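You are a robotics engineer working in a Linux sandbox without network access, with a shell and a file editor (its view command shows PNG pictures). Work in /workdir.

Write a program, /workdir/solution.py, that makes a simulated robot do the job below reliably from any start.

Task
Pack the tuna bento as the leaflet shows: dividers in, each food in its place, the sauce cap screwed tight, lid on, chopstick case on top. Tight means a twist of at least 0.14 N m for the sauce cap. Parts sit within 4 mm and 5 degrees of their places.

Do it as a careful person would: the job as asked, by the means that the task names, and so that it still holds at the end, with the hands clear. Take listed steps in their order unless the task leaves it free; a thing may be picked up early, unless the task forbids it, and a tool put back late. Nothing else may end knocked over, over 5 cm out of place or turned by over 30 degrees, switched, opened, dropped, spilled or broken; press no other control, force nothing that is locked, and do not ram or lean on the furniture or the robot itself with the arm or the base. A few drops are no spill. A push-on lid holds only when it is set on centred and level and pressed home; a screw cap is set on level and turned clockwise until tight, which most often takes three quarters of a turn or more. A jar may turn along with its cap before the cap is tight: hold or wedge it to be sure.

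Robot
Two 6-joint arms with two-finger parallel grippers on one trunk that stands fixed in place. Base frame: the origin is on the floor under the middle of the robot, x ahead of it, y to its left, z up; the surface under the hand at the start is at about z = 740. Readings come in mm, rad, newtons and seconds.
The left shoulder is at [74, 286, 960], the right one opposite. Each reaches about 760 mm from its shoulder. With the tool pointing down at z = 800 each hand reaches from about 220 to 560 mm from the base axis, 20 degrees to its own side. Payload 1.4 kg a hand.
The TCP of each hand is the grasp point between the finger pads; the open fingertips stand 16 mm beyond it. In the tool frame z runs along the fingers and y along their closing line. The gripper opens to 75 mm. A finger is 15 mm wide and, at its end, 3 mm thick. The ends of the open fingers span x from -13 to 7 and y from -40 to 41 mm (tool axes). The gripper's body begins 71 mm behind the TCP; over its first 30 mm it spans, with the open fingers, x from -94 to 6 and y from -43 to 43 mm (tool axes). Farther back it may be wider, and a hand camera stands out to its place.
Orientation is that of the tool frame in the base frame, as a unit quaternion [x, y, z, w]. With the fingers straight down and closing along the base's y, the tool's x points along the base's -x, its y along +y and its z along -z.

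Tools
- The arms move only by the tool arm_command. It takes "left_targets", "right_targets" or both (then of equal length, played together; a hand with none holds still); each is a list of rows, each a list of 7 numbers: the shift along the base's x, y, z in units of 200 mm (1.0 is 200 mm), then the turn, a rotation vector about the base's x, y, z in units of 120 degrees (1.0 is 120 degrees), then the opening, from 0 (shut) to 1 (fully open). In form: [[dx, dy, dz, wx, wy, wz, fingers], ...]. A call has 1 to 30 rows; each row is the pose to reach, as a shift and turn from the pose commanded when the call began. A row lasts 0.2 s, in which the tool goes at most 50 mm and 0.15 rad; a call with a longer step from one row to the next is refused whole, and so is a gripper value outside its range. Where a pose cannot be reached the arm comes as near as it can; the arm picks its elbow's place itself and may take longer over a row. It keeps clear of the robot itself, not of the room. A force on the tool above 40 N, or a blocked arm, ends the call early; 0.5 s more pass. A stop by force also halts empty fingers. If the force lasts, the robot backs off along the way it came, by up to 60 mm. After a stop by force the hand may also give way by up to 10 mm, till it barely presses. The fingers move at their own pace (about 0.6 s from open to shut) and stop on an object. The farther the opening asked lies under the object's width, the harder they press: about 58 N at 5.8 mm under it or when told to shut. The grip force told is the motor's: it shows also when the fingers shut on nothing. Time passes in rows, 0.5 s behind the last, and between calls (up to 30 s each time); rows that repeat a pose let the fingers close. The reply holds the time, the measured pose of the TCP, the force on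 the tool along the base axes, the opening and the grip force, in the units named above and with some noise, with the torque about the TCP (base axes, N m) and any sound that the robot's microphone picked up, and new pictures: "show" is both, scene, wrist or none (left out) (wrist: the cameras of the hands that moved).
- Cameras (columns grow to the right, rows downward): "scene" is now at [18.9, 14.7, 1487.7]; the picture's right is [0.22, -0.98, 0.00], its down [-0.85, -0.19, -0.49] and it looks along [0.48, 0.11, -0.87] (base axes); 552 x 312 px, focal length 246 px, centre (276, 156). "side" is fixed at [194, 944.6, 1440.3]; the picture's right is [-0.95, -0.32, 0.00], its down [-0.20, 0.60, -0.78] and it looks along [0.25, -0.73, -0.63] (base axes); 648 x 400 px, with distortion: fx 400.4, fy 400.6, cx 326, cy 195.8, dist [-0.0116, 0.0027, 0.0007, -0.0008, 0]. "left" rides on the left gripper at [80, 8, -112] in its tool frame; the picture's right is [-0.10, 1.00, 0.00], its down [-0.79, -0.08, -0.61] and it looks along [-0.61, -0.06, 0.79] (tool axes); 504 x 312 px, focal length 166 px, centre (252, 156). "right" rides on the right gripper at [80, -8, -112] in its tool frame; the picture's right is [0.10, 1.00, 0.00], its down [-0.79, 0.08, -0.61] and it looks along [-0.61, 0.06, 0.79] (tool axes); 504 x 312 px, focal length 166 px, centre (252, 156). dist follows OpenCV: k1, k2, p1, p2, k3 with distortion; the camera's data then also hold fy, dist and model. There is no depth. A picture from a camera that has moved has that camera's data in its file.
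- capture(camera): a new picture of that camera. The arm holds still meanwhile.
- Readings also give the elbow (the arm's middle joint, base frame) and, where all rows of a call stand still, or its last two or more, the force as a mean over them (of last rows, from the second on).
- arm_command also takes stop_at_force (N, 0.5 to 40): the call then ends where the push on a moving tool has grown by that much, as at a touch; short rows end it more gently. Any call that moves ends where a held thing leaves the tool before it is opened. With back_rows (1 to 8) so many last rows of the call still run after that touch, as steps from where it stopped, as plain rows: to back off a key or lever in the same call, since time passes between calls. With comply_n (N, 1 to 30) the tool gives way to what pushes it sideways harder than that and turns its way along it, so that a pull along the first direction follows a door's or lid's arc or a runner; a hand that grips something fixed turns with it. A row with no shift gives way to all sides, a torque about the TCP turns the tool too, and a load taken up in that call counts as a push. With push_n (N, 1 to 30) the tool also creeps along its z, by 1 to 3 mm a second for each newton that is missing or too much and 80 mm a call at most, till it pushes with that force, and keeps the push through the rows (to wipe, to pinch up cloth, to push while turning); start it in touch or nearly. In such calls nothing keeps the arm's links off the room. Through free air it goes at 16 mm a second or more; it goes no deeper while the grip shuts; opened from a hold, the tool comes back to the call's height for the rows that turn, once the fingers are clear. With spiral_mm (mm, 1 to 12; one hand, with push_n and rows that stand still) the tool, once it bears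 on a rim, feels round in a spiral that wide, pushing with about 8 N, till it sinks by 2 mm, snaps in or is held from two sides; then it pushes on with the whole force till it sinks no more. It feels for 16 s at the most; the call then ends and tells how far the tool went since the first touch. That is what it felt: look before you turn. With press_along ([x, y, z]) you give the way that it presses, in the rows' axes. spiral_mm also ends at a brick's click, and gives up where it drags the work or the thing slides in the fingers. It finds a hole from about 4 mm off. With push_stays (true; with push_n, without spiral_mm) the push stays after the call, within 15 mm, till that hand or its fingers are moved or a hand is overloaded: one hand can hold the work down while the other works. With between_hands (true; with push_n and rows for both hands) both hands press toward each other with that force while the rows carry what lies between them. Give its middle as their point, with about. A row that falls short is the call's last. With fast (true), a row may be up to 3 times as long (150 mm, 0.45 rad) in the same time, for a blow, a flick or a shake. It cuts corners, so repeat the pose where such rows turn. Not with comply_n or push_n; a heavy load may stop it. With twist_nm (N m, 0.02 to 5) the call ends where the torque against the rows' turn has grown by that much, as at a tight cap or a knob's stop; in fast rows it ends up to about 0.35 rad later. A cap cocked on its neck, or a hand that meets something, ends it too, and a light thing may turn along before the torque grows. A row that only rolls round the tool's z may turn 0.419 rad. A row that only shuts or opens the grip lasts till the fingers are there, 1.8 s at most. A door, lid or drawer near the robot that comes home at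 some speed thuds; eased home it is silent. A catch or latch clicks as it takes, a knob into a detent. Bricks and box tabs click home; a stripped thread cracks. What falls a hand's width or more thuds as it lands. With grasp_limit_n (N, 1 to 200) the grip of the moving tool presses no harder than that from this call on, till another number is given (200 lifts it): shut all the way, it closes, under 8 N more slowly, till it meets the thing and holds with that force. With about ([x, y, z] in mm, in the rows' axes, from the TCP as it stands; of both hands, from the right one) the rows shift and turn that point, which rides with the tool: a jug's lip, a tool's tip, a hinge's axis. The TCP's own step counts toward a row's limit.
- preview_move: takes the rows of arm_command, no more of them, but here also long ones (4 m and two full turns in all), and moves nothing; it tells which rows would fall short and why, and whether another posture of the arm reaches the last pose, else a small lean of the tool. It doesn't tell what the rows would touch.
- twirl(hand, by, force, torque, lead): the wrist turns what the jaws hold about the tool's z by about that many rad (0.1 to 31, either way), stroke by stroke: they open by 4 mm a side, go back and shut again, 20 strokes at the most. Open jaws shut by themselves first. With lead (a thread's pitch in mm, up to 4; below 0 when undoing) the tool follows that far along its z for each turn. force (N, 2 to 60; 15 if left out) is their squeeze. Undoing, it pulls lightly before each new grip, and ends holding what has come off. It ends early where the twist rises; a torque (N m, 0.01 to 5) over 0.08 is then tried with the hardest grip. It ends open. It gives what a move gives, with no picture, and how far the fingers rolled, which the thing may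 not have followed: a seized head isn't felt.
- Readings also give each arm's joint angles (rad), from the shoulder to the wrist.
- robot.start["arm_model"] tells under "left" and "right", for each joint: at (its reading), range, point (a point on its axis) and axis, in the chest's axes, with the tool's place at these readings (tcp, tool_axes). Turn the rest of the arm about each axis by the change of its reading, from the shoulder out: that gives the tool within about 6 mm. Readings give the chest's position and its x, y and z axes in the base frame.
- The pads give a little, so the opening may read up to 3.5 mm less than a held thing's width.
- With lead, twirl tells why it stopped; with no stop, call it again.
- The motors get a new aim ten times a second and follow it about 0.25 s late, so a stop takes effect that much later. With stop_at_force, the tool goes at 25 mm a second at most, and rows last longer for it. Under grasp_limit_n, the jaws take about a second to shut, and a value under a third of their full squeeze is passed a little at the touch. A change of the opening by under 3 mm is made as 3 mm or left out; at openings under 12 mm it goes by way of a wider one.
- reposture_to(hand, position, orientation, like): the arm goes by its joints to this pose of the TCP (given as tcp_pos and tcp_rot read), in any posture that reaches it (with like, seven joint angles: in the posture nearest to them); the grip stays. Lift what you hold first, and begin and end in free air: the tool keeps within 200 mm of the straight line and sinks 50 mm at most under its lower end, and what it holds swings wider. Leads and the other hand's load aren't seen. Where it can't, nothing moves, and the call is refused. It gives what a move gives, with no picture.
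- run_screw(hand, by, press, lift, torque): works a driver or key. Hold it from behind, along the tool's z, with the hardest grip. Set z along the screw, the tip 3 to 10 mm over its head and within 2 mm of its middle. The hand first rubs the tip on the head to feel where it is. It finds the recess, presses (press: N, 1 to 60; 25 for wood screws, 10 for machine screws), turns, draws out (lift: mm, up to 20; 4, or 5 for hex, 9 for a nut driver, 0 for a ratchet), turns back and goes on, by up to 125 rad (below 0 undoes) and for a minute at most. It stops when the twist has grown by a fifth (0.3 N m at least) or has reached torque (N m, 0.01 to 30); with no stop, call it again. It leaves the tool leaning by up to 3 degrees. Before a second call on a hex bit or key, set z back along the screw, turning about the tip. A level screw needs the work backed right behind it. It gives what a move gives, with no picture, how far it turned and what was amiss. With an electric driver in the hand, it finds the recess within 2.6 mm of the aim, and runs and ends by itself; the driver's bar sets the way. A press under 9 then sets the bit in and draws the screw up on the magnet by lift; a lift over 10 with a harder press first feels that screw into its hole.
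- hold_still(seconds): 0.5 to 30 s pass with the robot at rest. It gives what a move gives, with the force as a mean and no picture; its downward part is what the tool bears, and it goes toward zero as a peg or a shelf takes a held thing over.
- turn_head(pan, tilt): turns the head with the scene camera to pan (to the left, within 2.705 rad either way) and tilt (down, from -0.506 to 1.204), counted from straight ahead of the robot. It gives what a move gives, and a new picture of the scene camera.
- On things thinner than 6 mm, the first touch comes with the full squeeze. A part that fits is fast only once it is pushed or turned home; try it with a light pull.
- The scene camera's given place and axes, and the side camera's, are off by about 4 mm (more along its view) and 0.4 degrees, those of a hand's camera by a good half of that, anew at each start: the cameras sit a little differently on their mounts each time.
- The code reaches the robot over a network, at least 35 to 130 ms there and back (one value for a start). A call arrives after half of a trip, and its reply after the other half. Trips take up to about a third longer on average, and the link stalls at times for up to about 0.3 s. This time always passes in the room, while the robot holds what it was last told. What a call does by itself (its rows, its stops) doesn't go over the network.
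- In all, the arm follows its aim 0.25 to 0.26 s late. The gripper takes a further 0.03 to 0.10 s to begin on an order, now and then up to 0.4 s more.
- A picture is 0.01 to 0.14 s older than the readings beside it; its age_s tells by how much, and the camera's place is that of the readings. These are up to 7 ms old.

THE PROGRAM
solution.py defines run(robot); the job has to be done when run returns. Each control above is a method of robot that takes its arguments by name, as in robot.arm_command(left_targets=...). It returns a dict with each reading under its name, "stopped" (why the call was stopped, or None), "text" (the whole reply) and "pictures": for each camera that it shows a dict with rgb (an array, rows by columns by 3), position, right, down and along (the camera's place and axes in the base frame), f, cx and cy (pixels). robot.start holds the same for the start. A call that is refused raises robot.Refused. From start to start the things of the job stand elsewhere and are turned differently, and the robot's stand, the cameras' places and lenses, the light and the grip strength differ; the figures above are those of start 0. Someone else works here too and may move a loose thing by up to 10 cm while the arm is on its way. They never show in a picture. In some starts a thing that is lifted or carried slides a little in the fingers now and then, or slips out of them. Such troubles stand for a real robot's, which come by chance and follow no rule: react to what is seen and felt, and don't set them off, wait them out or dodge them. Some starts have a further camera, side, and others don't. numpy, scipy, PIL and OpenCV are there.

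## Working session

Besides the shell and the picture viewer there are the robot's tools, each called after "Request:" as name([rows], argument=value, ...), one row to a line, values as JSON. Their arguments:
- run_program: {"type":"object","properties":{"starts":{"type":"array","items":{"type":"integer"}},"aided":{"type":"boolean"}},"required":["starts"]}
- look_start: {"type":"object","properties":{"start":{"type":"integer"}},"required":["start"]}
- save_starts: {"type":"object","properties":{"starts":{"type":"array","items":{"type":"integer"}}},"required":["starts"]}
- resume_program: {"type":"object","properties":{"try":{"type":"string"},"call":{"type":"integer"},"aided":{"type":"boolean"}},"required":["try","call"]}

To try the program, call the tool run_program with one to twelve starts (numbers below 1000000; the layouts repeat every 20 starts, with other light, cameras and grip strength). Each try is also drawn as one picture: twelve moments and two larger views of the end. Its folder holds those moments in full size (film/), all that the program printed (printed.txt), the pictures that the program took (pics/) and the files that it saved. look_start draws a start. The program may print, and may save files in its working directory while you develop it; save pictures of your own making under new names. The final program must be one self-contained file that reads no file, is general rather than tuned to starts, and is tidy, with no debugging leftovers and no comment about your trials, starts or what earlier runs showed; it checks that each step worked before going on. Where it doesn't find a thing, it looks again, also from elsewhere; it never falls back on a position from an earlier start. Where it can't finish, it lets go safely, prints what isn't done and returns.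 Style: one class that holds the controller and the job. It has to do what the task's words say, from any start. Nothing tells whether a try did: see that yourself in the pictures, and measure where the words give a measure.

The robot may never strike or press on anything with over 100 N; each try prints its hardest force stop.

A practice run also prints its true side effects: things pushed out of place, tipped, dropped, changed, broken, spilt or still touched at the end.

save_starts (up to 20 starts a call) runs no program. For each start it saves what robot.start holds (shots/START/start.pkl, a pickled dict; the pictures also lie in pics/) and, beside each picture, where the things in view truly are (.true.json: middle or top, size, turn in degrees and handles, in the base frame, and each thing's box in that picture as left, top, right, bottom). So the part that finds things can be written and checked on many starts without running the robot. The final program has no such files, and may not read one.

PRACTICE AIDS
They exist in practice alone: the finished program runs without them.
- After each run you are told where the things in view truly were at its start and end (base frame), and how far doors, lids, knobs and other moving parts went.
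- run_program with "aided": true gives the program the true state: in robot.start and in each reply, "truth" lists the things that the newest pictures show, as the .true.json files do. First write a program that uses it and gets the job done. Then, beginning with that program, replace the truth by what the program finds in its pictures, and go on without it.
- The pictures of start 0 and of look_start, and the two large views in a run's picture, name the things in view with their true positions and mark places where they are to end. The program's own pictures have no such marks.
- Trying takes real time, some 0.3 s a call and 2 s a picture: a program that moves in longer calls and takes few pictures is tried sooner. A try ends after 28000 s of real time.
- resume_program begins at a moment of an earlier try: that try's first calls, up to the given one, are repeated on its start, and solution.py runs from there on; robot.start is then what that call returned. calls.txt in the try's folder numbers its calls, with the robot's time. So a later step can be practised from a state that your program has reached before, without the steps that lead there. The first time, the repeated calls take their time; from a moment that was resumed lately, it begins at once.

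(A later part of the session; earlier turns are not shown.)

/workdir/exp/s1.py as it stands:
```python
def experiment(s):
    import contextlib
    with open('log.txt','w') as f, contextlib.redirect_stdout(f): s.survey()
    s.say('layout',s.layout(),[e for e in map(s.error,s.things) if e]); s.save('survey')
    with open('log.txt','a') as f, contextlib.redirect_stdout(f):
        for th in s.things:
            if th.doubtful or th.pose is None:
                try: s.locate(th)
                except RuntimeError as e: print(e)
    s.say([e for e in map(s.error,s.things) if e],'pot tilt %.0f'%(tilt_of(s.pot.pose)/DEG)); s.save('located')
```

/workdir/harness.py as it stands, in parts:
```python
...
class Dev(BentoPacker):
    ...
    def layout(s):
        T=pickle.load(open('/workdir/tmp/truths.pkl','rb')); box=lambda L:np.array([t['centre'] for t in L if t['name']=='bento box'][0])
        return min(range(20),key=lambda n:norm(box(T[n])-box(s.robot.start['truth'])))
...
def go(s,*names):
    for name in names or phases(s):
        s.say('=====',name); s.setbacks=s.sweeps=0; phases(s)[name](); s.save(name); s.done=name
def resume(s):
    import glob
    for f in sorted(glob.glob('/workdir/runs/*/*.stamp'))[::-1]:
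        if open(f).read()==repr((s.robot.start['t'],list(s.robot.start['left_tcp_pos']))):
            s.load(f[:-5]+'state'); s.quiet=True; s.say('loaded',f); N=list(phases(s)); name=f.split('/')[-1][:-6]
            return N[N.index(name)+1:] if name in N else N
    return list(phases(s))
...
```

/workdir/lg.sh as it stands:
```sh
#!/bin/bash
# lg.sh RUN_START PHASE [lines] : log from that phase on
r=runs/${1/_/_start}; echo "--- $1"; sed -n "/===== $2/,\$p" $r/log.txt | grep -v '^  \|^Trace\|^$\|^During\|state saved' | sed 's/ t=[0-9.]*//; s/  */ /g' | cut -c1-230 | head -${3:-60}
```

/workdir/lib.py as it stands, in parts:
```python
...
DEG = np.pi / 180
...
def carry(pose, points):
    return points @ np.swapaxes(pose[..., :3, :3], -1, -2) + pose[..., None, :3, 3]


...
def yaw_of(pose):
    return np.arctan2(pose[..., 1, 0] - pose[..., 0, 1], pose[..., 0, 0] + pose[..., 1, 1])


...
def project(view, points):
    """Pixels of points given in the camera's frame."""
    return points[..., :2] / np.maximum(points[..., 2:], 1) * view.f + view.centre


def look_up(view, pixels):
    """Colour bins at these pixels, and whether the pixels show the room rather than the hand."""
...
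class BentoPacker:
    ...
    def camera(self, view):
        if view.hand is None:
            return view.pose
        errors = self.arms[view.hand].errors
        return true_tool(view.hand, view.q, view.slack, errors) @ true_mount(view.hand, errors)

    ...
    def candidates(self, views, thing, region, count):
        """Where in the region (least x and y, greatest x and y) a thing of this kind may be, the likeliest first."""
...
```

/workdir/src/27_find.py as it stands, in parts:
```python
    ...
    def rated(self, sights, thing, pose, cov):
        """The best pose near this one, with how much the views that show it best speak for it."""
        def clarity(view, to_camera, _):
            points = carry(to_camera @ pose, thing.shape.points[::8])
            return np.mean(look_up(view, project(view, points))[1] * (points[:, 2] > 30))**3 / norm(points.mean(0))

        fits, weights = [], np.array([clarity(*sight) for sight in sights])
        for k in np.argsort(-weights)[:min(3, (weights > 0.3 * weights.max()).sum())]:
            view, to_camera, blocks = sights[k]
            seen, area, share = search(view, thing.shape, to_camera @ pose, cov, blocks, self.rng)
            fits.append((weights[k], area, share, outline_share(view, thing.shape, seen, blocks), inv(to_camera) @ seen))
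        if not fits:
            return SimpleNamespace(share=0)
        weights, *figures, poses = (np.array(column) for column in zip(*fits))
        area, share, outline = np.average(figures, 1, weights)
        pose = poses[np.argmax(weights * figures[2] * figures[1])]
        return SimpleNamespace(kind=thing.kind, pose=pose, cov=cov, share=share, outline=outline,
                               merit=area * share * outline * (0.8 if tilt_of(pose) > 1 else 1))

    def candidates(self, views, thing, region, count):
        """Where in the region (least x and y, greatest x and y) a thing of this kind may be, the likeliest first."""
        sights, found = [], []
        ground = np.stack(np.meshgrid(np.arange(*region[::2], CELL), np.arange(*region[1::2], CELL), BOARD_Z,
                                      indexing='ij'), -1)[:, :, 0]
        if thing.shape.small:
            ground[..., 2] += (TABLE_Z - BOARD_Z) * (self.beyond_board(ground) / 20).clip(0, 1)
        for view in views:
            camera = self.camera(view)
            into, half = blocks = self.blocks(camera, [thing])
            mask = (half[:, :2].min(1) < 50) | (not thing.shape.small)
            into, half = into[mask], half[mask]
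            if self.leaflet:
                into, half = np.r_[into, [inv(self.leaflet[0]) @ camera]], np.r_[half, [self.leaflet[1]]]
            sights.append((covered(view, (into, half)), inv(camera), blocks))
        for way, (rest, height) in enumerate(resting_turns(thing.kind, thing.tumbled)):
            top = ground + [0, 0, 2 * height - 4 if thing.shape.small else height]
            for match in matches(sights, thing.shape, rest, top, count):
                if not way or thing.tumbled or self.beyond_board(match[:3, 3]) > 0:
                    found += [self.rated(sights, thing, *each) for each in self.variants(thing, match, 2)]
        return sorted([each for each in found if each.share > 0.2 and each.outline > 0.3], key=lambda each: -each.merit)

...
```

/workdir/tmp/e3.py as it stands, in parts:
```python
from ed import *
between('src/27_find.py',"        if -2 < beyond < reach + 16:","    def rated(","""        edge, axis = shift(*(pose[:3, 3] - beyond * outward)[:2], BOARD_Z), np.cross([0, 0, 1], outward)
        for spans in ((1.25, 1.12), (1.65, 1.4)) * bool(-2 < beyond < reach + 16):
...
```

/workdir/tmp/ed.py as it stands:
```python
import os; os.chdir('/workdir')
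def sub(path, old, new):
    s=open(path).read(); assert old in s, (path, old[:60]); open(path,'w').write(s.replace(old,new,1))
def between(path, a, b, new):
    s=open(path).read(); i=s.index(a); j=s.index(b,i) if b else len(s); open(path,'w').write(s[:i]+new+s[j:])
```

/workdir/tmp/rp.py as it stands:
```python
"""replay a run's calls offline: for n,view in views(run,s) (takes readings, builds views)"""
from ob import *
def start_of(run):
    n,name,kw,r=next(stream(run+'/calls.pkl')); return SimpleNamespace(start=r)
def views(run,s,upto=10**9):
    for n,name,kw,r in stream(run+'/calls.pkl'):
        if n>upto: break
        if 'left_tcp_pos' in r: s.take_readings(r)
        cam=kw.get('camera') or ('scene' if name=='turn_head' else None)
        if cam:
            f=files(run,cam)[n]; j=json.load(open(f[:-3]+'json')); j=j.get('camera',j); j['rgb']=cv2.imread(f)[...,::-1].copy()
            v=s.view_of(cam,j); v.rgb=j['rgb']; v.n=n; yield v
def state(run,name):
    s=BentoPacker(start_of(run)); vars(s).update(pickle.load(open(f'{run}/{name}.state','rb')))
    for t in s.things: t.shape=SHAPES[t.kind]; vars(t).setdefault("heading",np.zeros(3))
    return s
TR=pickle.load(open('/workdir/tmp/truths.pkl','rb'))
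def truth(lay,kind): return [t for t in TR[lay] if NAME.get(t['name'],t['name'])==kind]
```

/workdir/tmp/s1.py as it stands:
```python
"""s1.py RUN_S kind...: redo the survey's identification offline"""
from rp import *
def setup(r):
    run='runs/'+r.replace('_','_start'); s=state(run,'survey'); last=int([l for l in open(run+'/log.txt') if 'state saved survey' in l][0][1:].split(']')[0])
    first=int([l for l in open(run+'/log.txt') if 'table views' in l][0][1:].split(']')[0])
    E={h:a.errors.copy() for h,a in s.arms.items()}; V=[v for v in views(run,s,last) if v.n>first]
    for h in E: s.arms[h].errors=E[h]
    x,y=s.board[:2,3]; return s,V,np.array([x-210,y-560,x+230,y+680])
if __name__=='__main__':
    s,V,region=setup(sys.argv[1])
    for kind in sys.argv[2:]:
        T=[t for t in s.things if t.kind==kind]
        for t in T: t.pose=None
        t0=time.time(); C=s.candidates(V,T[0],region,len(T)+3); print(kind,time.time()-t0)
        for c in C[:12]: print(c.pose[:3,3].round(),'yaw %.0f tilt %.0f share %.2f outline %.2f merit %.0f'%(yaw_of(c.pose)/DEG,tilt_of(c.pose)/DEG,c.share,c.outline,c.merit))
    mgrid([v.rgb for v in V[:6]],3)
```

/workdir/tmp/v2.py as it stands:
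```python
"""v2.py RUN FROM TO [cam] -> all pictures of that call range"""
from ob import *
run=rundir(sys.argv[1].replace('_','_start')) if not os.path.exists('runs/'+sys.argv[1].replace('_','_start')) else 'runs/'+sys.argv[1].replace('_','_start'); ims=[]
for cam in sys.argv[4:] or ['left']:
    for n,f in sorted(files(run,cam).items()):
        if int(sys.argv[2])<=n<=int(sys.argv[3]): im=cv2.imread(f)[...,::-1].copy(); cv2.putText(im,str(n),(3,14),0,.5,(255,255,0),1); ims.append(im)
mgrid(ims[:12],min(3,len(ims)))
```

View /workdir/tmp/a.png

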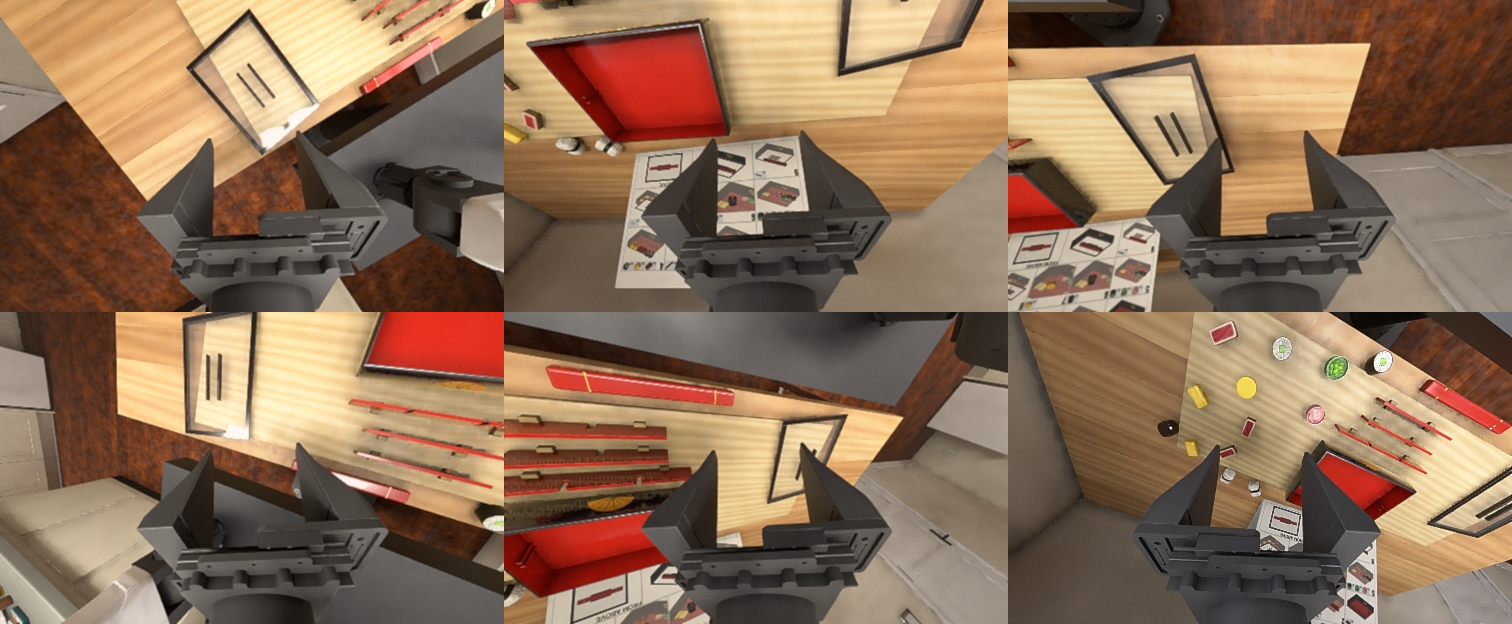

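```bash
cd /workdir; cat > tmp/s2.py <<'E'
from s1 import *
import lib
m0=lib.matches
def m(*a):
    r=m0(*a); print('matches',[(*p[:2,3].round().astype(int).tolist(),round(yaw_of(p)/DEG)) for p in r]); return r
lib.matches=m
s,V,region=setup('028_4'); r0=s.rated
def rated(*a):
    c=r0(*a); print('  rated',a[2][:3,3].round(),'%.2f %.2f'%(c.share,getattr(c,'outline',0))); return c
s.rated=rated; s.candidates(V,s.lid,region,4); print(s.board[:3,3])
s,V,region=setup('028_16'); T=[t for t in s.things if t.kind=='tuna']
for t in T: t.pose=None
s.candidates(V,T[0],region,6)
ims=[]
for v in V:
    p=carry(inv(s.camera(v)),np.array([[221.,-384,751]])); px=project(v,p)
    if look_up(v,px)[1][0] and p[0,2]>30: u,w=np.clip(px[0],30,[474,282]).astype(int); ims.append(up(v.rgb[w-30:w+30,u-30:u+30],4))
mgrid(ims,len(ims))
E
python tmp/s2.py
```

```text
matches [(350, 406, 8), (317, 400, 8), (383, 412, 8), (377, 454, 97)]
  rated [350. 406. 760.] 0.16 0.74
  rated [317. 400. 760.] -0.23 0.45
  rated [383. 412. 760.] -0.26 0.48
  rated [377. 454. 760.] -0.36 0.21
[403.88  18.49 745.  ]
matches [(415, -328, 109), (397, -382, 109), (430, 2, 156), (466, 95, 156), (271, 38, 0), (421, -22, 156)]
matches [(583, 158, 63), (577, -88, 156), (565, -115, 172), (604, 146, 63), (586, -64, 156), (505, 185, -110)]
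```

View /workdir/tmp/a.png

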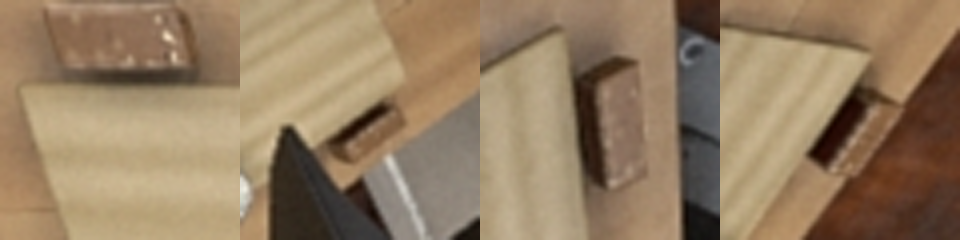

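```bash
cd /workdir; cat > tmp/e4.py <<'E'
from ed import *
sub('src/27_find.py',"""        return sorted([each for each in found if each.share > 0.2 and each.outline > 0.3], key=lambda each: -each.merit)""","""        found = [each for each in found if each.outline > 0.3 and each.share * each.outline > 0.06]
        return sorted(found, key=lambda each: -each.merit)""")
sub('src/27_find.py',"return SimpleNamespace(share=0)","return SimpleNamespace(outline=0)")
E
cd tmp; python e4.py; cd ..; cat > exp/j2.py <<'E'
def experiment(s):
    s.quiet=True; todo=resume(s); n=s.layout() if 'survey' in todo else -1
    if n in (12,16,18): todo=['survey','box','fan','pot','cap','tight','lid','case']
    if n in (0,5,6): todo=['survey','box','fan','rice','omelette','cups','rolls','tuna']
    go(s,*todo)
E
./build.sh exp/j2.py; python mock.py 5 2>&1 | tail -5
```

```text
[451] t=783  grasp miss [-0.  0. -0. -0. -0.  0.] width 44.0 force 0.1
[464] t=806 SITS tuna [0.6 0.1 0. ] yaw 0.0 tilt 0.0 true [-68. 234.  -8.] yaw 8 tilt 0
[464] t=806 state saved tuna
[464] t=806 done tuna  real 26 cpu 26
   sim 807 s, cpu 26 s
```

Request:
run_program(starts=[12,16,18,0,5,6], aided=true)

```text
start 12: the program ran to its end; ended at 623 s after 333 calls; force stops 0; side effects: bento lid is still touched; bento lid does not stay where it was left; picture: runs/029_start12/film.png
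truly, at the start (base frame, mm): bento box middle [570.0, 120.0, 777.0], turned -90.0 degrees; long divider middle [443.0, 120.0, 767.0], turned -90.0 degrees; bento lid middle [555.0, 468.0, 761.0], turned 12.0 degrees; short divider middle [405.0, 120.0, 767.0], turned -90.0 degrees; short divider middle [367.0, 120.0, 767.0], turned -90.0 degrees; rice ball middle [685.0, -145.0, 760.0], turned -133.0 degrees; omelette slice middle [597.0, -209.0, 761.0], turned 122.0 degrees; cucumber roll middle [325.0, 71.0, 757.0], turned 162.0 degrees; rice ball middle [686.0, -312.0, 754.0], turned -4.0 degrees; omelette slice middle [653.0, -246.0, 761.0], turned -180.0 degrees; cucumber roll middle [450.0, -139.0, 762.0], turned -90.0 degrees; seared tuna slice middle [356.0, -44.0, 758.0], turned -120.0 degrees; seared tuna slice middle [500.0, -194.0, 758.0], turned 51.0 degrees; seared tuna slice middle [507.0, -300.0, 758.0], turned 5.0 degrees; bean cup middle [452.0, -302.0, 763.0], turned -126.0 degrees; ginger cup middle [520.0, -86.0, 763.0], turned -64.0 degrees
truly, at the end (base frame, mm): bento box middle [453.0, 407.0, 777.0], turned -75.0 degrees; long divider middle [443.0, 120.0, 767.0], turned -90.0 degrees; bento lid middle [551.0, 491.0, 866.0], turned -79.0 degrees; short divider middle [405.0, 120.0, 767.0], turned -90.0 degrees; short divider middle [367.0, 120.0, 767.0], turned -90.0 degrees; rice ball middle [686.0, -145.0, 760.0], turned -134.0 degrees; omelette slice middle [597.0, -209.0, 761.0], turned 122.0 degrees; cucumber roll middle [325.0, 71.0, 757.0], turned 163.0 degrees; rice ball middle [686.0, -312.0, 754.0], turned -4.0 degrees; omelette slice middle [653.0, -246.0, 761.0], turned -180.0 degrees; cucumber roll middle [450.0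, -139.0, 762.0], turned -90.0 degrees; seared tuna slice middle [356.0, -44.0, 758.0], turned -120.0 degrees; seared tuna slice middle [500.0, -194.0, 758.0], turned 51.0 degrees; seared tuna slice middle [507.0, -300.0, 758.0], turned 5.0 degrees; bean cup middle [452.0, -302.0, 763.0], turned -126.0 degrees; ginger cup middle [520.0, -86.0, 763.0], turned -64.0 degrees
[333] t=623 done tight ValueError: matmul: Input operand 1 does not have enough dimensions (has 0, gufunc core with signature (n?,k),(k,m?)->(n?,m?) requires 1) real 651 cpu 46

start 16: the program ran to its end; ended at 834 s after 465 calls; force stops 0; side effects: bento lid is still touched; picture: runs/029_start16/film.png
truly, at the start (base frame, mm): bento box middle [520.0, 48.0, 777.0], turned -112.0 degrees; long divider middle [343.0, 20.0, 767.0], turned -90.0 degrees; bento lid middle [396.0, 412.0, 761.0], turned -96.0 degrees; short divider middle [305.0, 20.0, 767.0], turned -90.0 degrees; short divider middle [267.0, 20.0, 767.0], turned -90.0 degrees; rice ball middle [562.0, -166.0, 764.0], turned -125.0 degrees; omelette slice middle [480.0, -277.0, 761.0], turned 84.0 degrees; cucumber roll middle [442.0, -201.0, 762.0], turned -15.0 degrees; rice ball middle [589.0, -358.0, 760.0], turned -62.0 degrees; omelette slice middle [510.0, -365.0, 761.0], turned -90.0 degrees; cucumber roll middle [258.0, -274.0, 762.0], turned -25.0 degrees; seared tuna slice middle [228.0, -378.0, 751.0], turned -179.0 degrees; seared tuna slice middle [421.0, -321.0, 758.0], turned -69.0 degrees; seared tuna slice middle [405.0, -375.0, 758.0], turned -65.0 degrees; bean cup middle [225.0, -215.0, 758.0], turned 17.0 degrees; ginger cup middle [346.0, -155.0, 763.0], turned 117.0 degrees
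truly, at the end (base frame, mm): bento box middle [455.0, 289.0, 777.0], turned -90.0 degrees; long divider middle [343.0, 20.0, 767.0], turned -90.0 degrees; bento lid middle [335.0, 161.0, 963.0], turned -164.0 degrees; short divider middle [305.0, 20.0, 767.0], turned -90.0 degrees; short divider middle [267.0, 20.0, 767.0], turned -90.0 degrees; rice ball middle [562.0, -166.0, 764.0], turned -125.0 degrees; omelette slice middle [480.0, -277.0, 761.0], turned 84.0 degrees; cucumber roll middle [442.0, -201.0, 762.0], turned -15.0 degrees; rice ball middle [590.0, -358.0, 760.0], turned -62.0 degrees; omelette slice middle [510.0, -365.0, 761.0], turned -90.0 degrees; cucumber roll middle [258.0, -274.0, 762.0], turned -25.0 degrees; seared tuna slice middle [228.0, -378.0, 751.0], turned -179.0 degrees; seared tuna slice middle [421.0, -321.0, 758.0], turned -69.0 degrees; seared tuna slice middle [405.0, -375.0, 758.0], turned -65.0 degrees; bean cup middle [224.0, -215.0, 758.0], turned 16.0 degrees; ginger cup middle [346.0, -155.0, 763.0], turned 117.0 degrees
[465] t=834 done tight ValueError: matmul: Input operand 1 does not have enough dimensions (has 0, gufunc core with signature (n?,k),(k,m?)->(n?,m?) requires 1) real 857 cpu 64

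start 18: the program ran to its end; ended at 665 s after 332 calls; force stops 0; side effects: bento cap is still touched; picture: runs/029_start18/film.png
truly, at the start (base frame, mm): bento box middle [520.0, 170.0, 777.0], turned -90.0 degrees; long divider middle [393.0, 170.0, 767.0], turned -90.0 degrees; bento lid middle [409.0, 579.0, 761.0], turned 156.0 degrees; short divider middle [355.0, 170.0, 767.0], turned -90.0 degrees; short divider middle [317.0, 170.0, 767.0], turned -90.0 degrees; rice ball middle [573.0, 2.0, 764.0], turned -81.0 degrees; omelette slice middle [546.0, -183.0, 761.0], turned -102.0 degrees; cucumber roll middle [272.0, -12.0, 756.0], turned 95.0 degrees; rice ball middle [655.0, -200.0, 754.0], turned -99.0 degrees; omelette slice middle [553.0, -252.0, 761.0], turned -62.0 degrees; cucumber roll middle [339.0, -28.0, 762.0], turned -96.0 degrees; seared tuna slice middle [306.0, -221.0, 758.0], turned -98.0 degrees; seared tuna slice middle [481.0, -244.0, 758.0], turned -53.0 degrees; seared tuna slice middle [480.0, -175.0, 758.0], turned -90.0 degrees; bean cup middle [389.0, -222.0, 763.0], turned -98.0 degrees; ginger cup middle [484.0, -82.0, 763.0], turned 134.0 degrees
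truly, at the end (base frame, mm): bento box middle [495.0, 402.0, 777.0], turned -77.0 degrees; long divider middle [393.0, 170.0, 767.0], turned -90.0 degrees; bento lid middle [389.0, 704.0, 751.0], turned 178.0 degrees; short divider middle [355.0, 170.0, 767.0], turned -90.0 degrees; short divider middle [317.0, 170.0, 767.0], turned -90.0 degrees; rice ball middle [573.0, 2.0, 764.0], turned -81.0 degrees; omelette slice middle [546.0, -183.0, 761.0], turned -102.0 degrees; cucumber roll middle [274.0, -12.0, 752.0], turned 95.0 degrees; rice ball middle [655.0, -200.0, 754.0], turned -99.0 degrees; omelette slice middle [553.0, -252.0, 761.0], turned -62.0 degrees; cucumber roll middle [339.0, -28.0, 762.0], turned -96.0 degrees; seared tuna slice middle [306.0, -221.0, 758.0], turned -98.0 degrees; seared tuna slice middle [481.0, -244.0, 758.0], turned -53.0 degrees; seared tuna slice middle [480.0, -175.0, 758.0], turned -90.0 degrees; bean cup middle [389.0, -222.0, 763.0], turned -98.0 degrees; ginger cup middle [484.0, -82.0, 763.0], turned 134.0 degrees
[332] t=665 done cap KeyError: 'too many setbacks' real 709 cpu 52

start 0: the program ran to its end; ended at 1971 s after 1395 calls; force stops 0; side effects: none; picture: runs/029_start0/film.png
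truly, at the start (base frame, mm): bento box middle [547.0, 22.0, 775.0], turned -180.0 degrees; long divider middle [393.0, 70.0, 767.0], turned -90.0 degrees; bento lid middle [427.0, 489.0, 761.0], turned -2.0 degrees; short divider middle [355.0, 70.0, 767.0], turned -90.0 degrees; short divider middle [317.0, 70.0, 767.0], turned -90.0 degrees; rice ball middle [645.0, -111.0, 754.0], turned 19.0 degrees; omelette slice middle [560.0, -255.0, 761.0], turned -90.0 degrees; cucumber roll middle [280.0, -327.0, 758.0], turned -169.0 degrees; rice ball middle [650.0, -187.0, 755.0], turned 32.0 degrees; omelette slice middle [502.0, -339.0, 761.0], turned 98.0 degrees; cucumber roll middle [364.0, -145.0, 762.0], turned 75.0 degrees; seared tuna slice middle [410.0, -252.0, 758.0], turned -47.0 degrees; seared tuna slice middle [480.0, -215.0, 758.0], turned -90.0 degrees; seared tuna slice middle [560.0, -315.0, 758.0], turned -20.0 degrees; bean cup middle [575.0, -388.0, 757.0], turned -12.0 degrees; ginger cup middle [327.0, -72.0, 763.0], turned -1.0 degrees
truly, at the end (base frame, mm): bento box middle [502.0, 296.0, 777.0], turned -92.0 degrees; long divider middle [391.0, 70.0, 767.0], turned -90.0 degrees; bento lid middle [366.0, 625.0, 751.0], turned 0.0 degrees; short divider middle [355.0, 70.0, 767.0], turned -90.0 degrees; short divider middle [317.0, 70.0, 767.0], turned -90.0 degrees; rice ball middle [547.0, 396.0, 774.0], turned -91.0 degrees; omelette slice middle [542.0, 233.0, 771.0], turned 88.0 degrees; cucumber roll middle [461.0, 354.0, 772.0], turned 103.0 degrees; rice ball middle [548.0, 361.0, 775.0], turned 53.0 degrees; omelette slice middle [541.0, 196.0, 771.0], turned -91.0 degrees; cucumber roll middle [466.0, 401.0, 772.0],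 turned -49.0 degrees; seared tuna slice middle [410.0, -252.0, 758.0], turned -47.0 degrees; seared tuna slice middle [480.0, -215.0, 758.0], turned -90.0 degrees; seared tuna slice middle [560.0, -315.0, 758.0], turned -20.0 degrees; bean cup middle [460.0, 314.0, 773.0], turned -103.0 degrees; ginger cup middle [458.0, 280.0, 773.0], turned -33.0 degrees
[1395] t=1971 done cups RuntimeError: placing a roll did not succeed real 1902 cpu 124

start 5: the program ran to its end; ended at 676 s after 376 calls; force stops 0; side effects: none; picture: runs/029_start5/film.png
truly, at the start (base frame, mm): bento box middle [636.0, 55.0, 775.0], turned -81.0 degrees; long divider middle [443.0, 70.0, 767.0], turned -90.0 degrees; bento lid middle [483.0, 439.0, 761.0], turned 9.0 degrees; short divider middle [405.0, 70.0, 767.0], turned -90.0 degrees; short divider middle [367.0, 70.0, 767.0], turned -90.0 degrees; rice ball middle [610.0, -161.0, 764.0], turned 117.0 degrees; omelette slice middle [637.0, -243.0, 761.0], turned -17.0 degrees; cucumber roll middle [367.0, -297.0, 762.0], turned 114.0 degrees; rice ball middle [687.0, -306.0, 760.0], turned 68.0 degrees; omelette slice middle [610.0, -315.0, 761.0], turned -90.0 degrees; cucumber roll middle [645.0, -381.0, 758.0], turned 115.0 degrees; seared tuna slice middle [373.0, -55.0, 758.0], turned -73.0 degrees; seared tuna slice middle [530.0, -215.0, 758.0], turned -90.0 degrees; seared tuna slice middle [531.0, -306.0, 758.0], turned -148.0 degrees; bean cup middle [487.0, -108.0, 763.0], turned -155.0 degrees; ginger cup middle [437.0, -385.0, 758.0], turned 140.0 degrees
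truly, at the end (base frame, mm): bento box middle [479.0, 351.0, 777.0], turned 91.0 degrees; long divider middle [443.0, 70.0, 767.0], turned -90.0 degrees; bento lid middle [414.0, 611.0, 751.0], turned 0.0 degrees; short divider middle [405.0, 70.0, 767.0], turned -90.0 degrees; short divider middle [367.0, 70.0, 767.0], turned -90.0 degrees; rice ball middle [436.0, 248.0, 774.0], turned 91.0 degrees; omelette slice middle [637.0, -243.0, 761.0], turned -17.0 degrees; cucumber roll middle [367.0, -297.0, 762.0], turned 114.0 degrees; rice ball middle [694.0, -300.0, 758.0], turned 64.0 degrees; omelette slice middle [610.0, -315.0, 761.0], turned -90.0 degrees; cucumber roll middle [645.0, -381.0, 758.0], turned 115.0 degrees; seared tuna slice middle [373.0, -55.0, 758.0], turned -73.0 degrees; seared tuna slice middle [530.0, -215.0, 758.0], turned -90.0 degrees; seared tuna slice middle [531.0, -306.0, 758.0], turned -148.0 degrees; bean cup middle [487.0, -108.0, 763.0], turned -155.0 degrees; ginger cup middle [437.0, -386.0, 758.0], turned 139.0 degrees
[376] t=676 done fan KeyError: 'too many setbacks' real 645 cpu 71

start 6: the program ran to its end; ended at 371 s after 177 calls; force stops 0; side effects: bento box is still touched; picture: runs/029_start6/film.png
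truly, at the start (base frame, mm): bento box middle [565.0, 139.0, 777.0], turned -91.0 degrees; long divider middle [438.0, 140.0, 767.0], turned -91.0 degrees; bento lid middle [603.0, 518.0, 761.0], turned 32.0 degrees; short divider middle [400.0, 140.0, 767.0], turned -91.0 degrees; short divider middle [362.0, 141.0, 767.0], turned -91.0 degrees; rice ball middle [677.0, -285.0, 760.0], turned -68.0 degrees; omelette slice middle [496.0, -279.0, 761.0], turned -54.0 degrees; cucumber roll middle [488.0, -116.0, 762.0], turned -118.0 degrees; rice ball middle [694.0, 53.0, 754.0], turned 68.0 degrees; omelette slice middle [603.0, -273.0, 761.0], turned 148.0 degrees; cucumber roll middle [309.0, -259.0, 755.0], turned 85.0 degrees; seared tuna slice middle [501.0, -53.0, 758.0], turned -125.0 degrees; seared tuna slice middle [614.0, -195.0, 758.0], turned 66.0 degrees; seared tuna slice middle [546.0, -171.0, 758.0], turned -4.0 degrees; bean cup middle [358.0, -192.0, 763.0], turned -67.0 degrees; ginger cup middle [400.0, -262.0, 763.0], turned -169.0 degrees
truly, at the end (base frame, mm): bento box middle [565.0, 139.0, 777.0], turned -91.0 degrees; long divider middle [438.0, 140.0, 767.0], turned -91.0 degrees; bento lid middle [396.0, 723.0, 751.0], turned 89.0 degrees; short divider middle [400.0, 140.0, 767.0], turned -91.0 degrees; short divider middle [362.0, 141.0, 767.0], turned -91.0 degrees; rice ball middle [677.0, -285.0, 760.0], turned -68.0 degrees; omelette slice middle [497.0, -279.0, 761.0], turned -54.0 degrees; cucumber roll middle [488.0, -116.0, 762.0], turned -118.0 degrees; rice ball middle [694.0, 53.0, 754.0], turned 68.0 degrees; omelette slice middle [603.0, -273.0, 761.0], turned 148.0 degrees; cucumber roll middle [309.0, -259.0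, 755.0], turned 85.0 degrees; seared tuna slice middle [501.0, -53.0, 758.0], turned -125.0 degrees; seared tuna slice middle [614.0, -195.0, 758.0], turned 66.0 degrees; seared tuna slice middle [546.0, -171.0, 758.0], turned -4.0 degrees; bean cup middle [358.0, -192.0, 763.0], turned -67.0 degrees; ginger cup middle [400.0, -262.0, 763.0], turned -169.0 degrees
[177] t=371 done survey KeyError: 'too many setbacks' real 317 cpu 47
```

```bash
cd /workdir; ./lg.sh 029_12 pot 70; tail -14 runs/029_start12/log.txt | cut -c1-200; ./lg.sh 029_16 pot 70
```

```text
--- 029_12
[145] ===== pot
[145] PICK pot left [ 388.2 -133.4 764.7] tilt 0 tool tilt 16 askew 0 open 56/36 cost 1.2/1.2 -> [429.2 315.8 774.4] yaw -30 tilt 1
[159] grasp miss [-1.4 -1. -1.2 0. -0.4 0.1] width 32.8 force 12.4
[181] SITS pot [ 2.1 -0.9 0. ] yaw 0.0 tilt 0.3 
[181] ===== cap
[181] PICK cap left [ 428.3 -203.6 754.9] tilt 0 tool tilt 35 askew 0 open 59/39 cost 2.3/4.8 -> [428.1 311.9 793.4] yaw -15 tilt 0
[204] grasp miss [-1. -0.1 -1.8 -0. -0.1 -0.1] width 38.0 force 27.4
[257] ===== tight
[257] PICK closed pot left [450. 318.5 776.8] tilt 0 tool tilt 0 askew 0 open 59/39 cost 0.0/0.0 -> [428.7 314.5 776.3] yaw -1 tilt 0
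[266] grasp miss [ 1.2 -1.1 -2.4 0.9 0. 0.4] width 38.0 force 27.3
[286] arm_command {'stopped': 'stopped in row 4 (left hand): the torque grew by the amount asked; the commanded pose is now the measured one'}
[290] arm_command {'stopped': 'stopped in row 4 (left hand): the torque grew by the amount asked; the commanded pose is now the measured one'}
[311] SITS closed pot [ 0.6 0.1 -0. ] yaw 0.0 tilt 0.2 
[311] ===== lid
[311] PICK lid left [388.3 706.1 751.2] tilt 0 tool tilt 13 askew 0 open 53/33 cost 0.3/0.3 -> [450.5 403.8 810.4] yaw 104 tilt 0
[322] grasp miss [-0.6 0.3 0.8 -0.1 -0.8 0.1] width 35.1 force 28.5
[326] see box FAILED 0.24 0.20
[326] see box FAILED 0.27 0.22
lid: the box is not where it was
[326] setback 1
ValueError: matmul: Input operand 1 does not have enough dimensions (has 0, gufunc core with signature (n?,k),(k,m?)->(n?,m?) requires 1)
  File "solution.py", line 938, in blocks
    into = [shift(*-thing.shape.boxes[:, 0].T) @ inv(self.where(thing)) @ frame for thing in known]
                                                     ~~~~~~~~~~^^^^^^^
  File "solution.py", line 930, in where
    return self.frame(thing.holder) @ thing.pose
           ~~~~~~~~~~^^^^^^^^^^^^^^
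  File "solution.py", line 927, in frame
    return np.eye(4) if holder is None else self.where(self.box) if holder == 'box' else self.tool(holder)
                                            ~~~~~~~~~~^^^^^^^^^^
  File "solution.py", line 930, in where
    return self.frame(thing.holder) @ thing.pose
           ~~~~~~~~~~~~~~~~~~~~~~~~~^~~~~~~~~~~~
ValueError: matmul: Input operand 1 does not have enough dimensions (has 0, gufunc core with signature (n?,k),(k,m?)->(n?,m?) requires 1)

--- 029_16
[162] ===== pot
[162] PICK pot left [ 347.3 -221.6 764.6] tilt 0 tool tilt 35 askew 0 open 56/36 cost 1.4/4.3 -> [416.1 199.4 774.4] yaw -46 tilt 0
[178] grasp miss [-1.1 0.8 -1.1 -0.3 -0.7 0.1] width 34.5 force 10.2
[198] OFF pot [ 2.9 -0.7 0.3] yaw 0.0 tilt 0.3 
[198] PICK pot left [415. 196.4 774.6] tilt 0 tool tilt 0 askew 0 open 50/36 cost 0.3/0.5 -> [415.7 199.3 774.3] yaw -91 tilt 0
[205] see box FAILED 0.48 0.63
[207] see pot box FAILED 0.59 0.38
[208] grasp miss [-0.1 -0.9 -1.2 0.2 -0.1 -0.1] width 35.2 force 13.9
[248] SITS pot [-0.1 -1.6 -0.3] yaw 0.0 tilt 1.2 
[248] ===== cap
[248] PICK cap right [ 220.8 -137.8 751.2] tilt 17 tool tilt 23 askew 0 open 59/39 cost 2.5/5.9 -> [394.2 47.6 754.8] yaw -60 tilt 0
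[261] grasp miss [-1.1 0.2 0.2 0.2 -0.3 -0.2] width 37.7 force 31.4
[265] see short divider FAILED 0.52 0.99
[271] SITS pot [-0.1 -1.6 -0.3] yaw 0.0 tilt 1.2 
[271] PICK cap left [391. 46.4 754.8] tilt 0 tool tilt 0 askew 0 open 59/39 cost 0.5/0.5 -> [414.4 201.9 791.5] yaw -46 tilt 0
[274] see cap FAILED -0.94 0.04
[274] see cap FAILED -0.91 0.04
cap: the cap is not where it was
[274] setback 1
[279] see short divider FAILED 0.61 0.82
[279] look for cap [391. 46.4 754.8] 30 from 275 FAILED 
[281] see short divider FAILED 0.40 0.67
[283] see short divider FAILED 0.40 0.90
[285] see short divider FAILED 0.31 0.93
[285] look for cap [391. 46.4 754.8] 140 from 279 ok 2.04 0.00 tilt 0
[291] see short divider FAILED 0.85 0.37
[291] look for cap [421.2 -45.9 754.9] 30 from 285 ok 1.52 0.00 tilt 0
[291] SITS pot [-0.1 -1.6 -0.3] yaw 0.0 tilt 1.2 
[291] PICK cap left [421.3 -45.7 754.9] tilt 0 tool tilt 0 askew 0 open 59/39 cost 0.4/0.4 -> [414.3 202.4 791.1] yaw 44 tilt 0
[304] grasp miss [ 0.5 -0.7 1.2 -0.2 -0.1 -0.1] width 37.7 force 26.0
[353] ===== tight
[353] PICK closed pot left [416.8 198.4 775.2] tilt 0 tool tilt 0 askew 0 open 59/39 cost 0.0/0.0 -> [416.6 201.8 775.5] yaw -16 tilt 1
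[366] grasp miss [-0.7 -1. -1.2 0.7 0.3 0. ] width 38.2 force 31.5
[388] arm_command {'stopped': 'stopped in row 4 (left hand): the torque grew by the amount asked; the commanded pose is now the measured one'}
[392] arm_command {'stopped': 'stopped in row 5 (left hand): the torque grew by the amount asked; the commanded pose is now the measured one'}
[422] SITS closed pot [-1.2 0.1 -0.2] yaw 0.0 tilt 0.8 
[422] ===== lid
[422] PICK lid left [339.9 589.4 751. ] tilt 0 tool tilt 0 askew 0 open 53/33 cost 0.0/0.0 -> [460.8 281.8 809.4] yaw 89 tilt 1
[436] grasp miss [-1.9 1.3 0.2 0.1 -0.6 -0.2] width 35.2 force 26.3
[441] see lid left FAILED 0.11 0.45
[458] see box FAILED 0.33 0.00
[458] see box FAILED 0.36 0.00
lid: the box is not where it was
[458] setback 1
ValueError: matmul: Input operand 1 does not have enough dimensions (has 0, gufunc core with signature (n?,k),(k,m?)->(n?,m?) requires 1)
```

```bash
cd /workdir; ./lg.sh 029_18 pot 62; ./lg.sh 029_6 box 40
```

```text
--- 029_18
[137] ===== pot
[137] PICK pot right [ 340. -308.8 758.1] tilt 90 tool tilt 33 askew 0 open 56/36 cost 1.1/3.9 -> [408.7 -4.1 767.9] yaw -20 tilt 12
[147] grasp miss [ 0.8 -0. -1.7 0.4 0.3 0.1] width 35.4 force 10.1
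[158] PICK pot left [405.6 -5.2 764.5] tilt 0 tool tilt 0 askew 0 open 56/36 cost 0.2/0.3 -> [472.4 311.8 774.3] yaw 28 tilt 0
[171] grasp miss [-0.5 -0.4 -0.5 -0.4 -0.3 0.2] width 35.5 force 10.3
[186] SITS pot [-0.2 -1. -0. ] yaw -0.0 tilt 0.5 
[186] ===== cap
[186] PICK cap left [341.6 26.1 755. ] tilt 0 tool tilt 0 askew 0 open 59/39 cost 0.4/0.4 -> [469. 312. 793.6] yaw 28 tilt 0
[196] grasp miss [-1.7 2.4 -1.6 -0.3 -0.4 -0. ] width 38.1 force 28.7
[226] see cap left FAILED 0.79 0.83
[252] ===== tight
[252] PICK closed pot left [468.8 312.1 776. ] tilt 0 tool tilt 0 askew 0 open 59/39 cost 0.0/0.0 -> [470.5 311.2 776. ] yaw -77 tilt 0
[266] grasp miss [-1.6 -0. -1.3 0.2 -0.1 -0.2] width 38.1 force 28.7
tight: the right hand does not find the pot under the cap
[287] setback 1
tight: the right hand does not find the pot under the cap
[311] setback 2
tight: the right hand does not find the pot under the cap
[332] setback 3
RuntimeError: the right hand does not find the pot under the cap
KeyError: 'too many setbacks'
--- 029_6
[57] ===== box
[62] look for rice ball [ 660.7 -306.6 759.5] 30 from 57 ok 1.19 1.16 0.71 tilt 14
[66] see short divider FAILED 0.87 0.95
[69] see short divider FAILED 0.80 0.96
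[69] look for rice ball [692.8 32.8 754.6] 30 from 62 ok 1.38 1.19 1.19 tilt 0
[74] see roll FAILED -0.72 0.42
[74] see roll FAILED -0.42 0.50
[74] see roll FAILED -0.52 0.51
[74] see roll FAILED -0.67 0.52
[74] see roll FAILED -0.35 0.43
[74] see roll FAILED -0.23 0.72
[74] see roll FAILED 0.58 0.26
[74] see roll FAILED 0.28 0.39
[74] see roll FAILED 0.52 0.21
[74] see roll FAILED -0.02 0.41
[74] see roll FAILED 0.62 0.29
[74] see roll FAILED 0.16 0.36
[74] see roll FAILED 0.68 0.33
[74] see roll FAILED -0.21 0.40
[74] see roll FAILED -0.31 0.74
[74] see roll FAILED -0.37 0.42
[74] see roll FAILED 0.60 0.25
[74] see roll FAILED 0.14 0.52
[74] see roll FAILED 0.54 0.22
[74] see roll FAILED 0.06 0.50
[74] see roll FAILED 0.09 0.52
[74] see roll FAILED 0.11 0.52
[74] see roll FAILED 0.50 0.29
[74] see roll FAILED 0.63 0.28
[74] see roll FAILED -0.25 0.69
[74] look for roll [ 296.7 -263.9 755.6] 30 from 69 ok 1.15 1.15 1.11 tilt 90
[74] PICK lid left [623.9 503.3 759.9] tilt 0 tool tilt 30 askew 0 open 53/33 cost 0.7/0.7 -> [416.7 717.7 751. ] yaw 87 tilt 0
[79] see lid FAILED 0.50 0.73
[100] see lid FAILED 0.42 0.11
box: the fingers do not get round the lid
[107] setback 1
[114] look for lid [634.7 510.6 768.2] 140 from 108 ok 2.08 0.00 tilt 0
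[114] PICK lid left [621.4 503.6 761.8] tilt 0 tool tilt 29 askew 0 open 53/33 cost 0.7/0.7 -> [416.7 717.7 751. ] yaw 87 tilt 0
[139] grasp miss [ 0.5 0.4 1.6 -0.7 1.2 -0.3] width 35.0 force 28.7
[154] PICK case left [510. 317.3 758.9] tilt 0 tool tilt 0 askew 0 open 42/22 cost 0.2/1.8 -> [337.1 376.7 759. ] yaw 102 tilt 0
```

```bash
cd /workdir; python tmp/v2.py 029_12 262 330 left right
```

```text
(no output)
```

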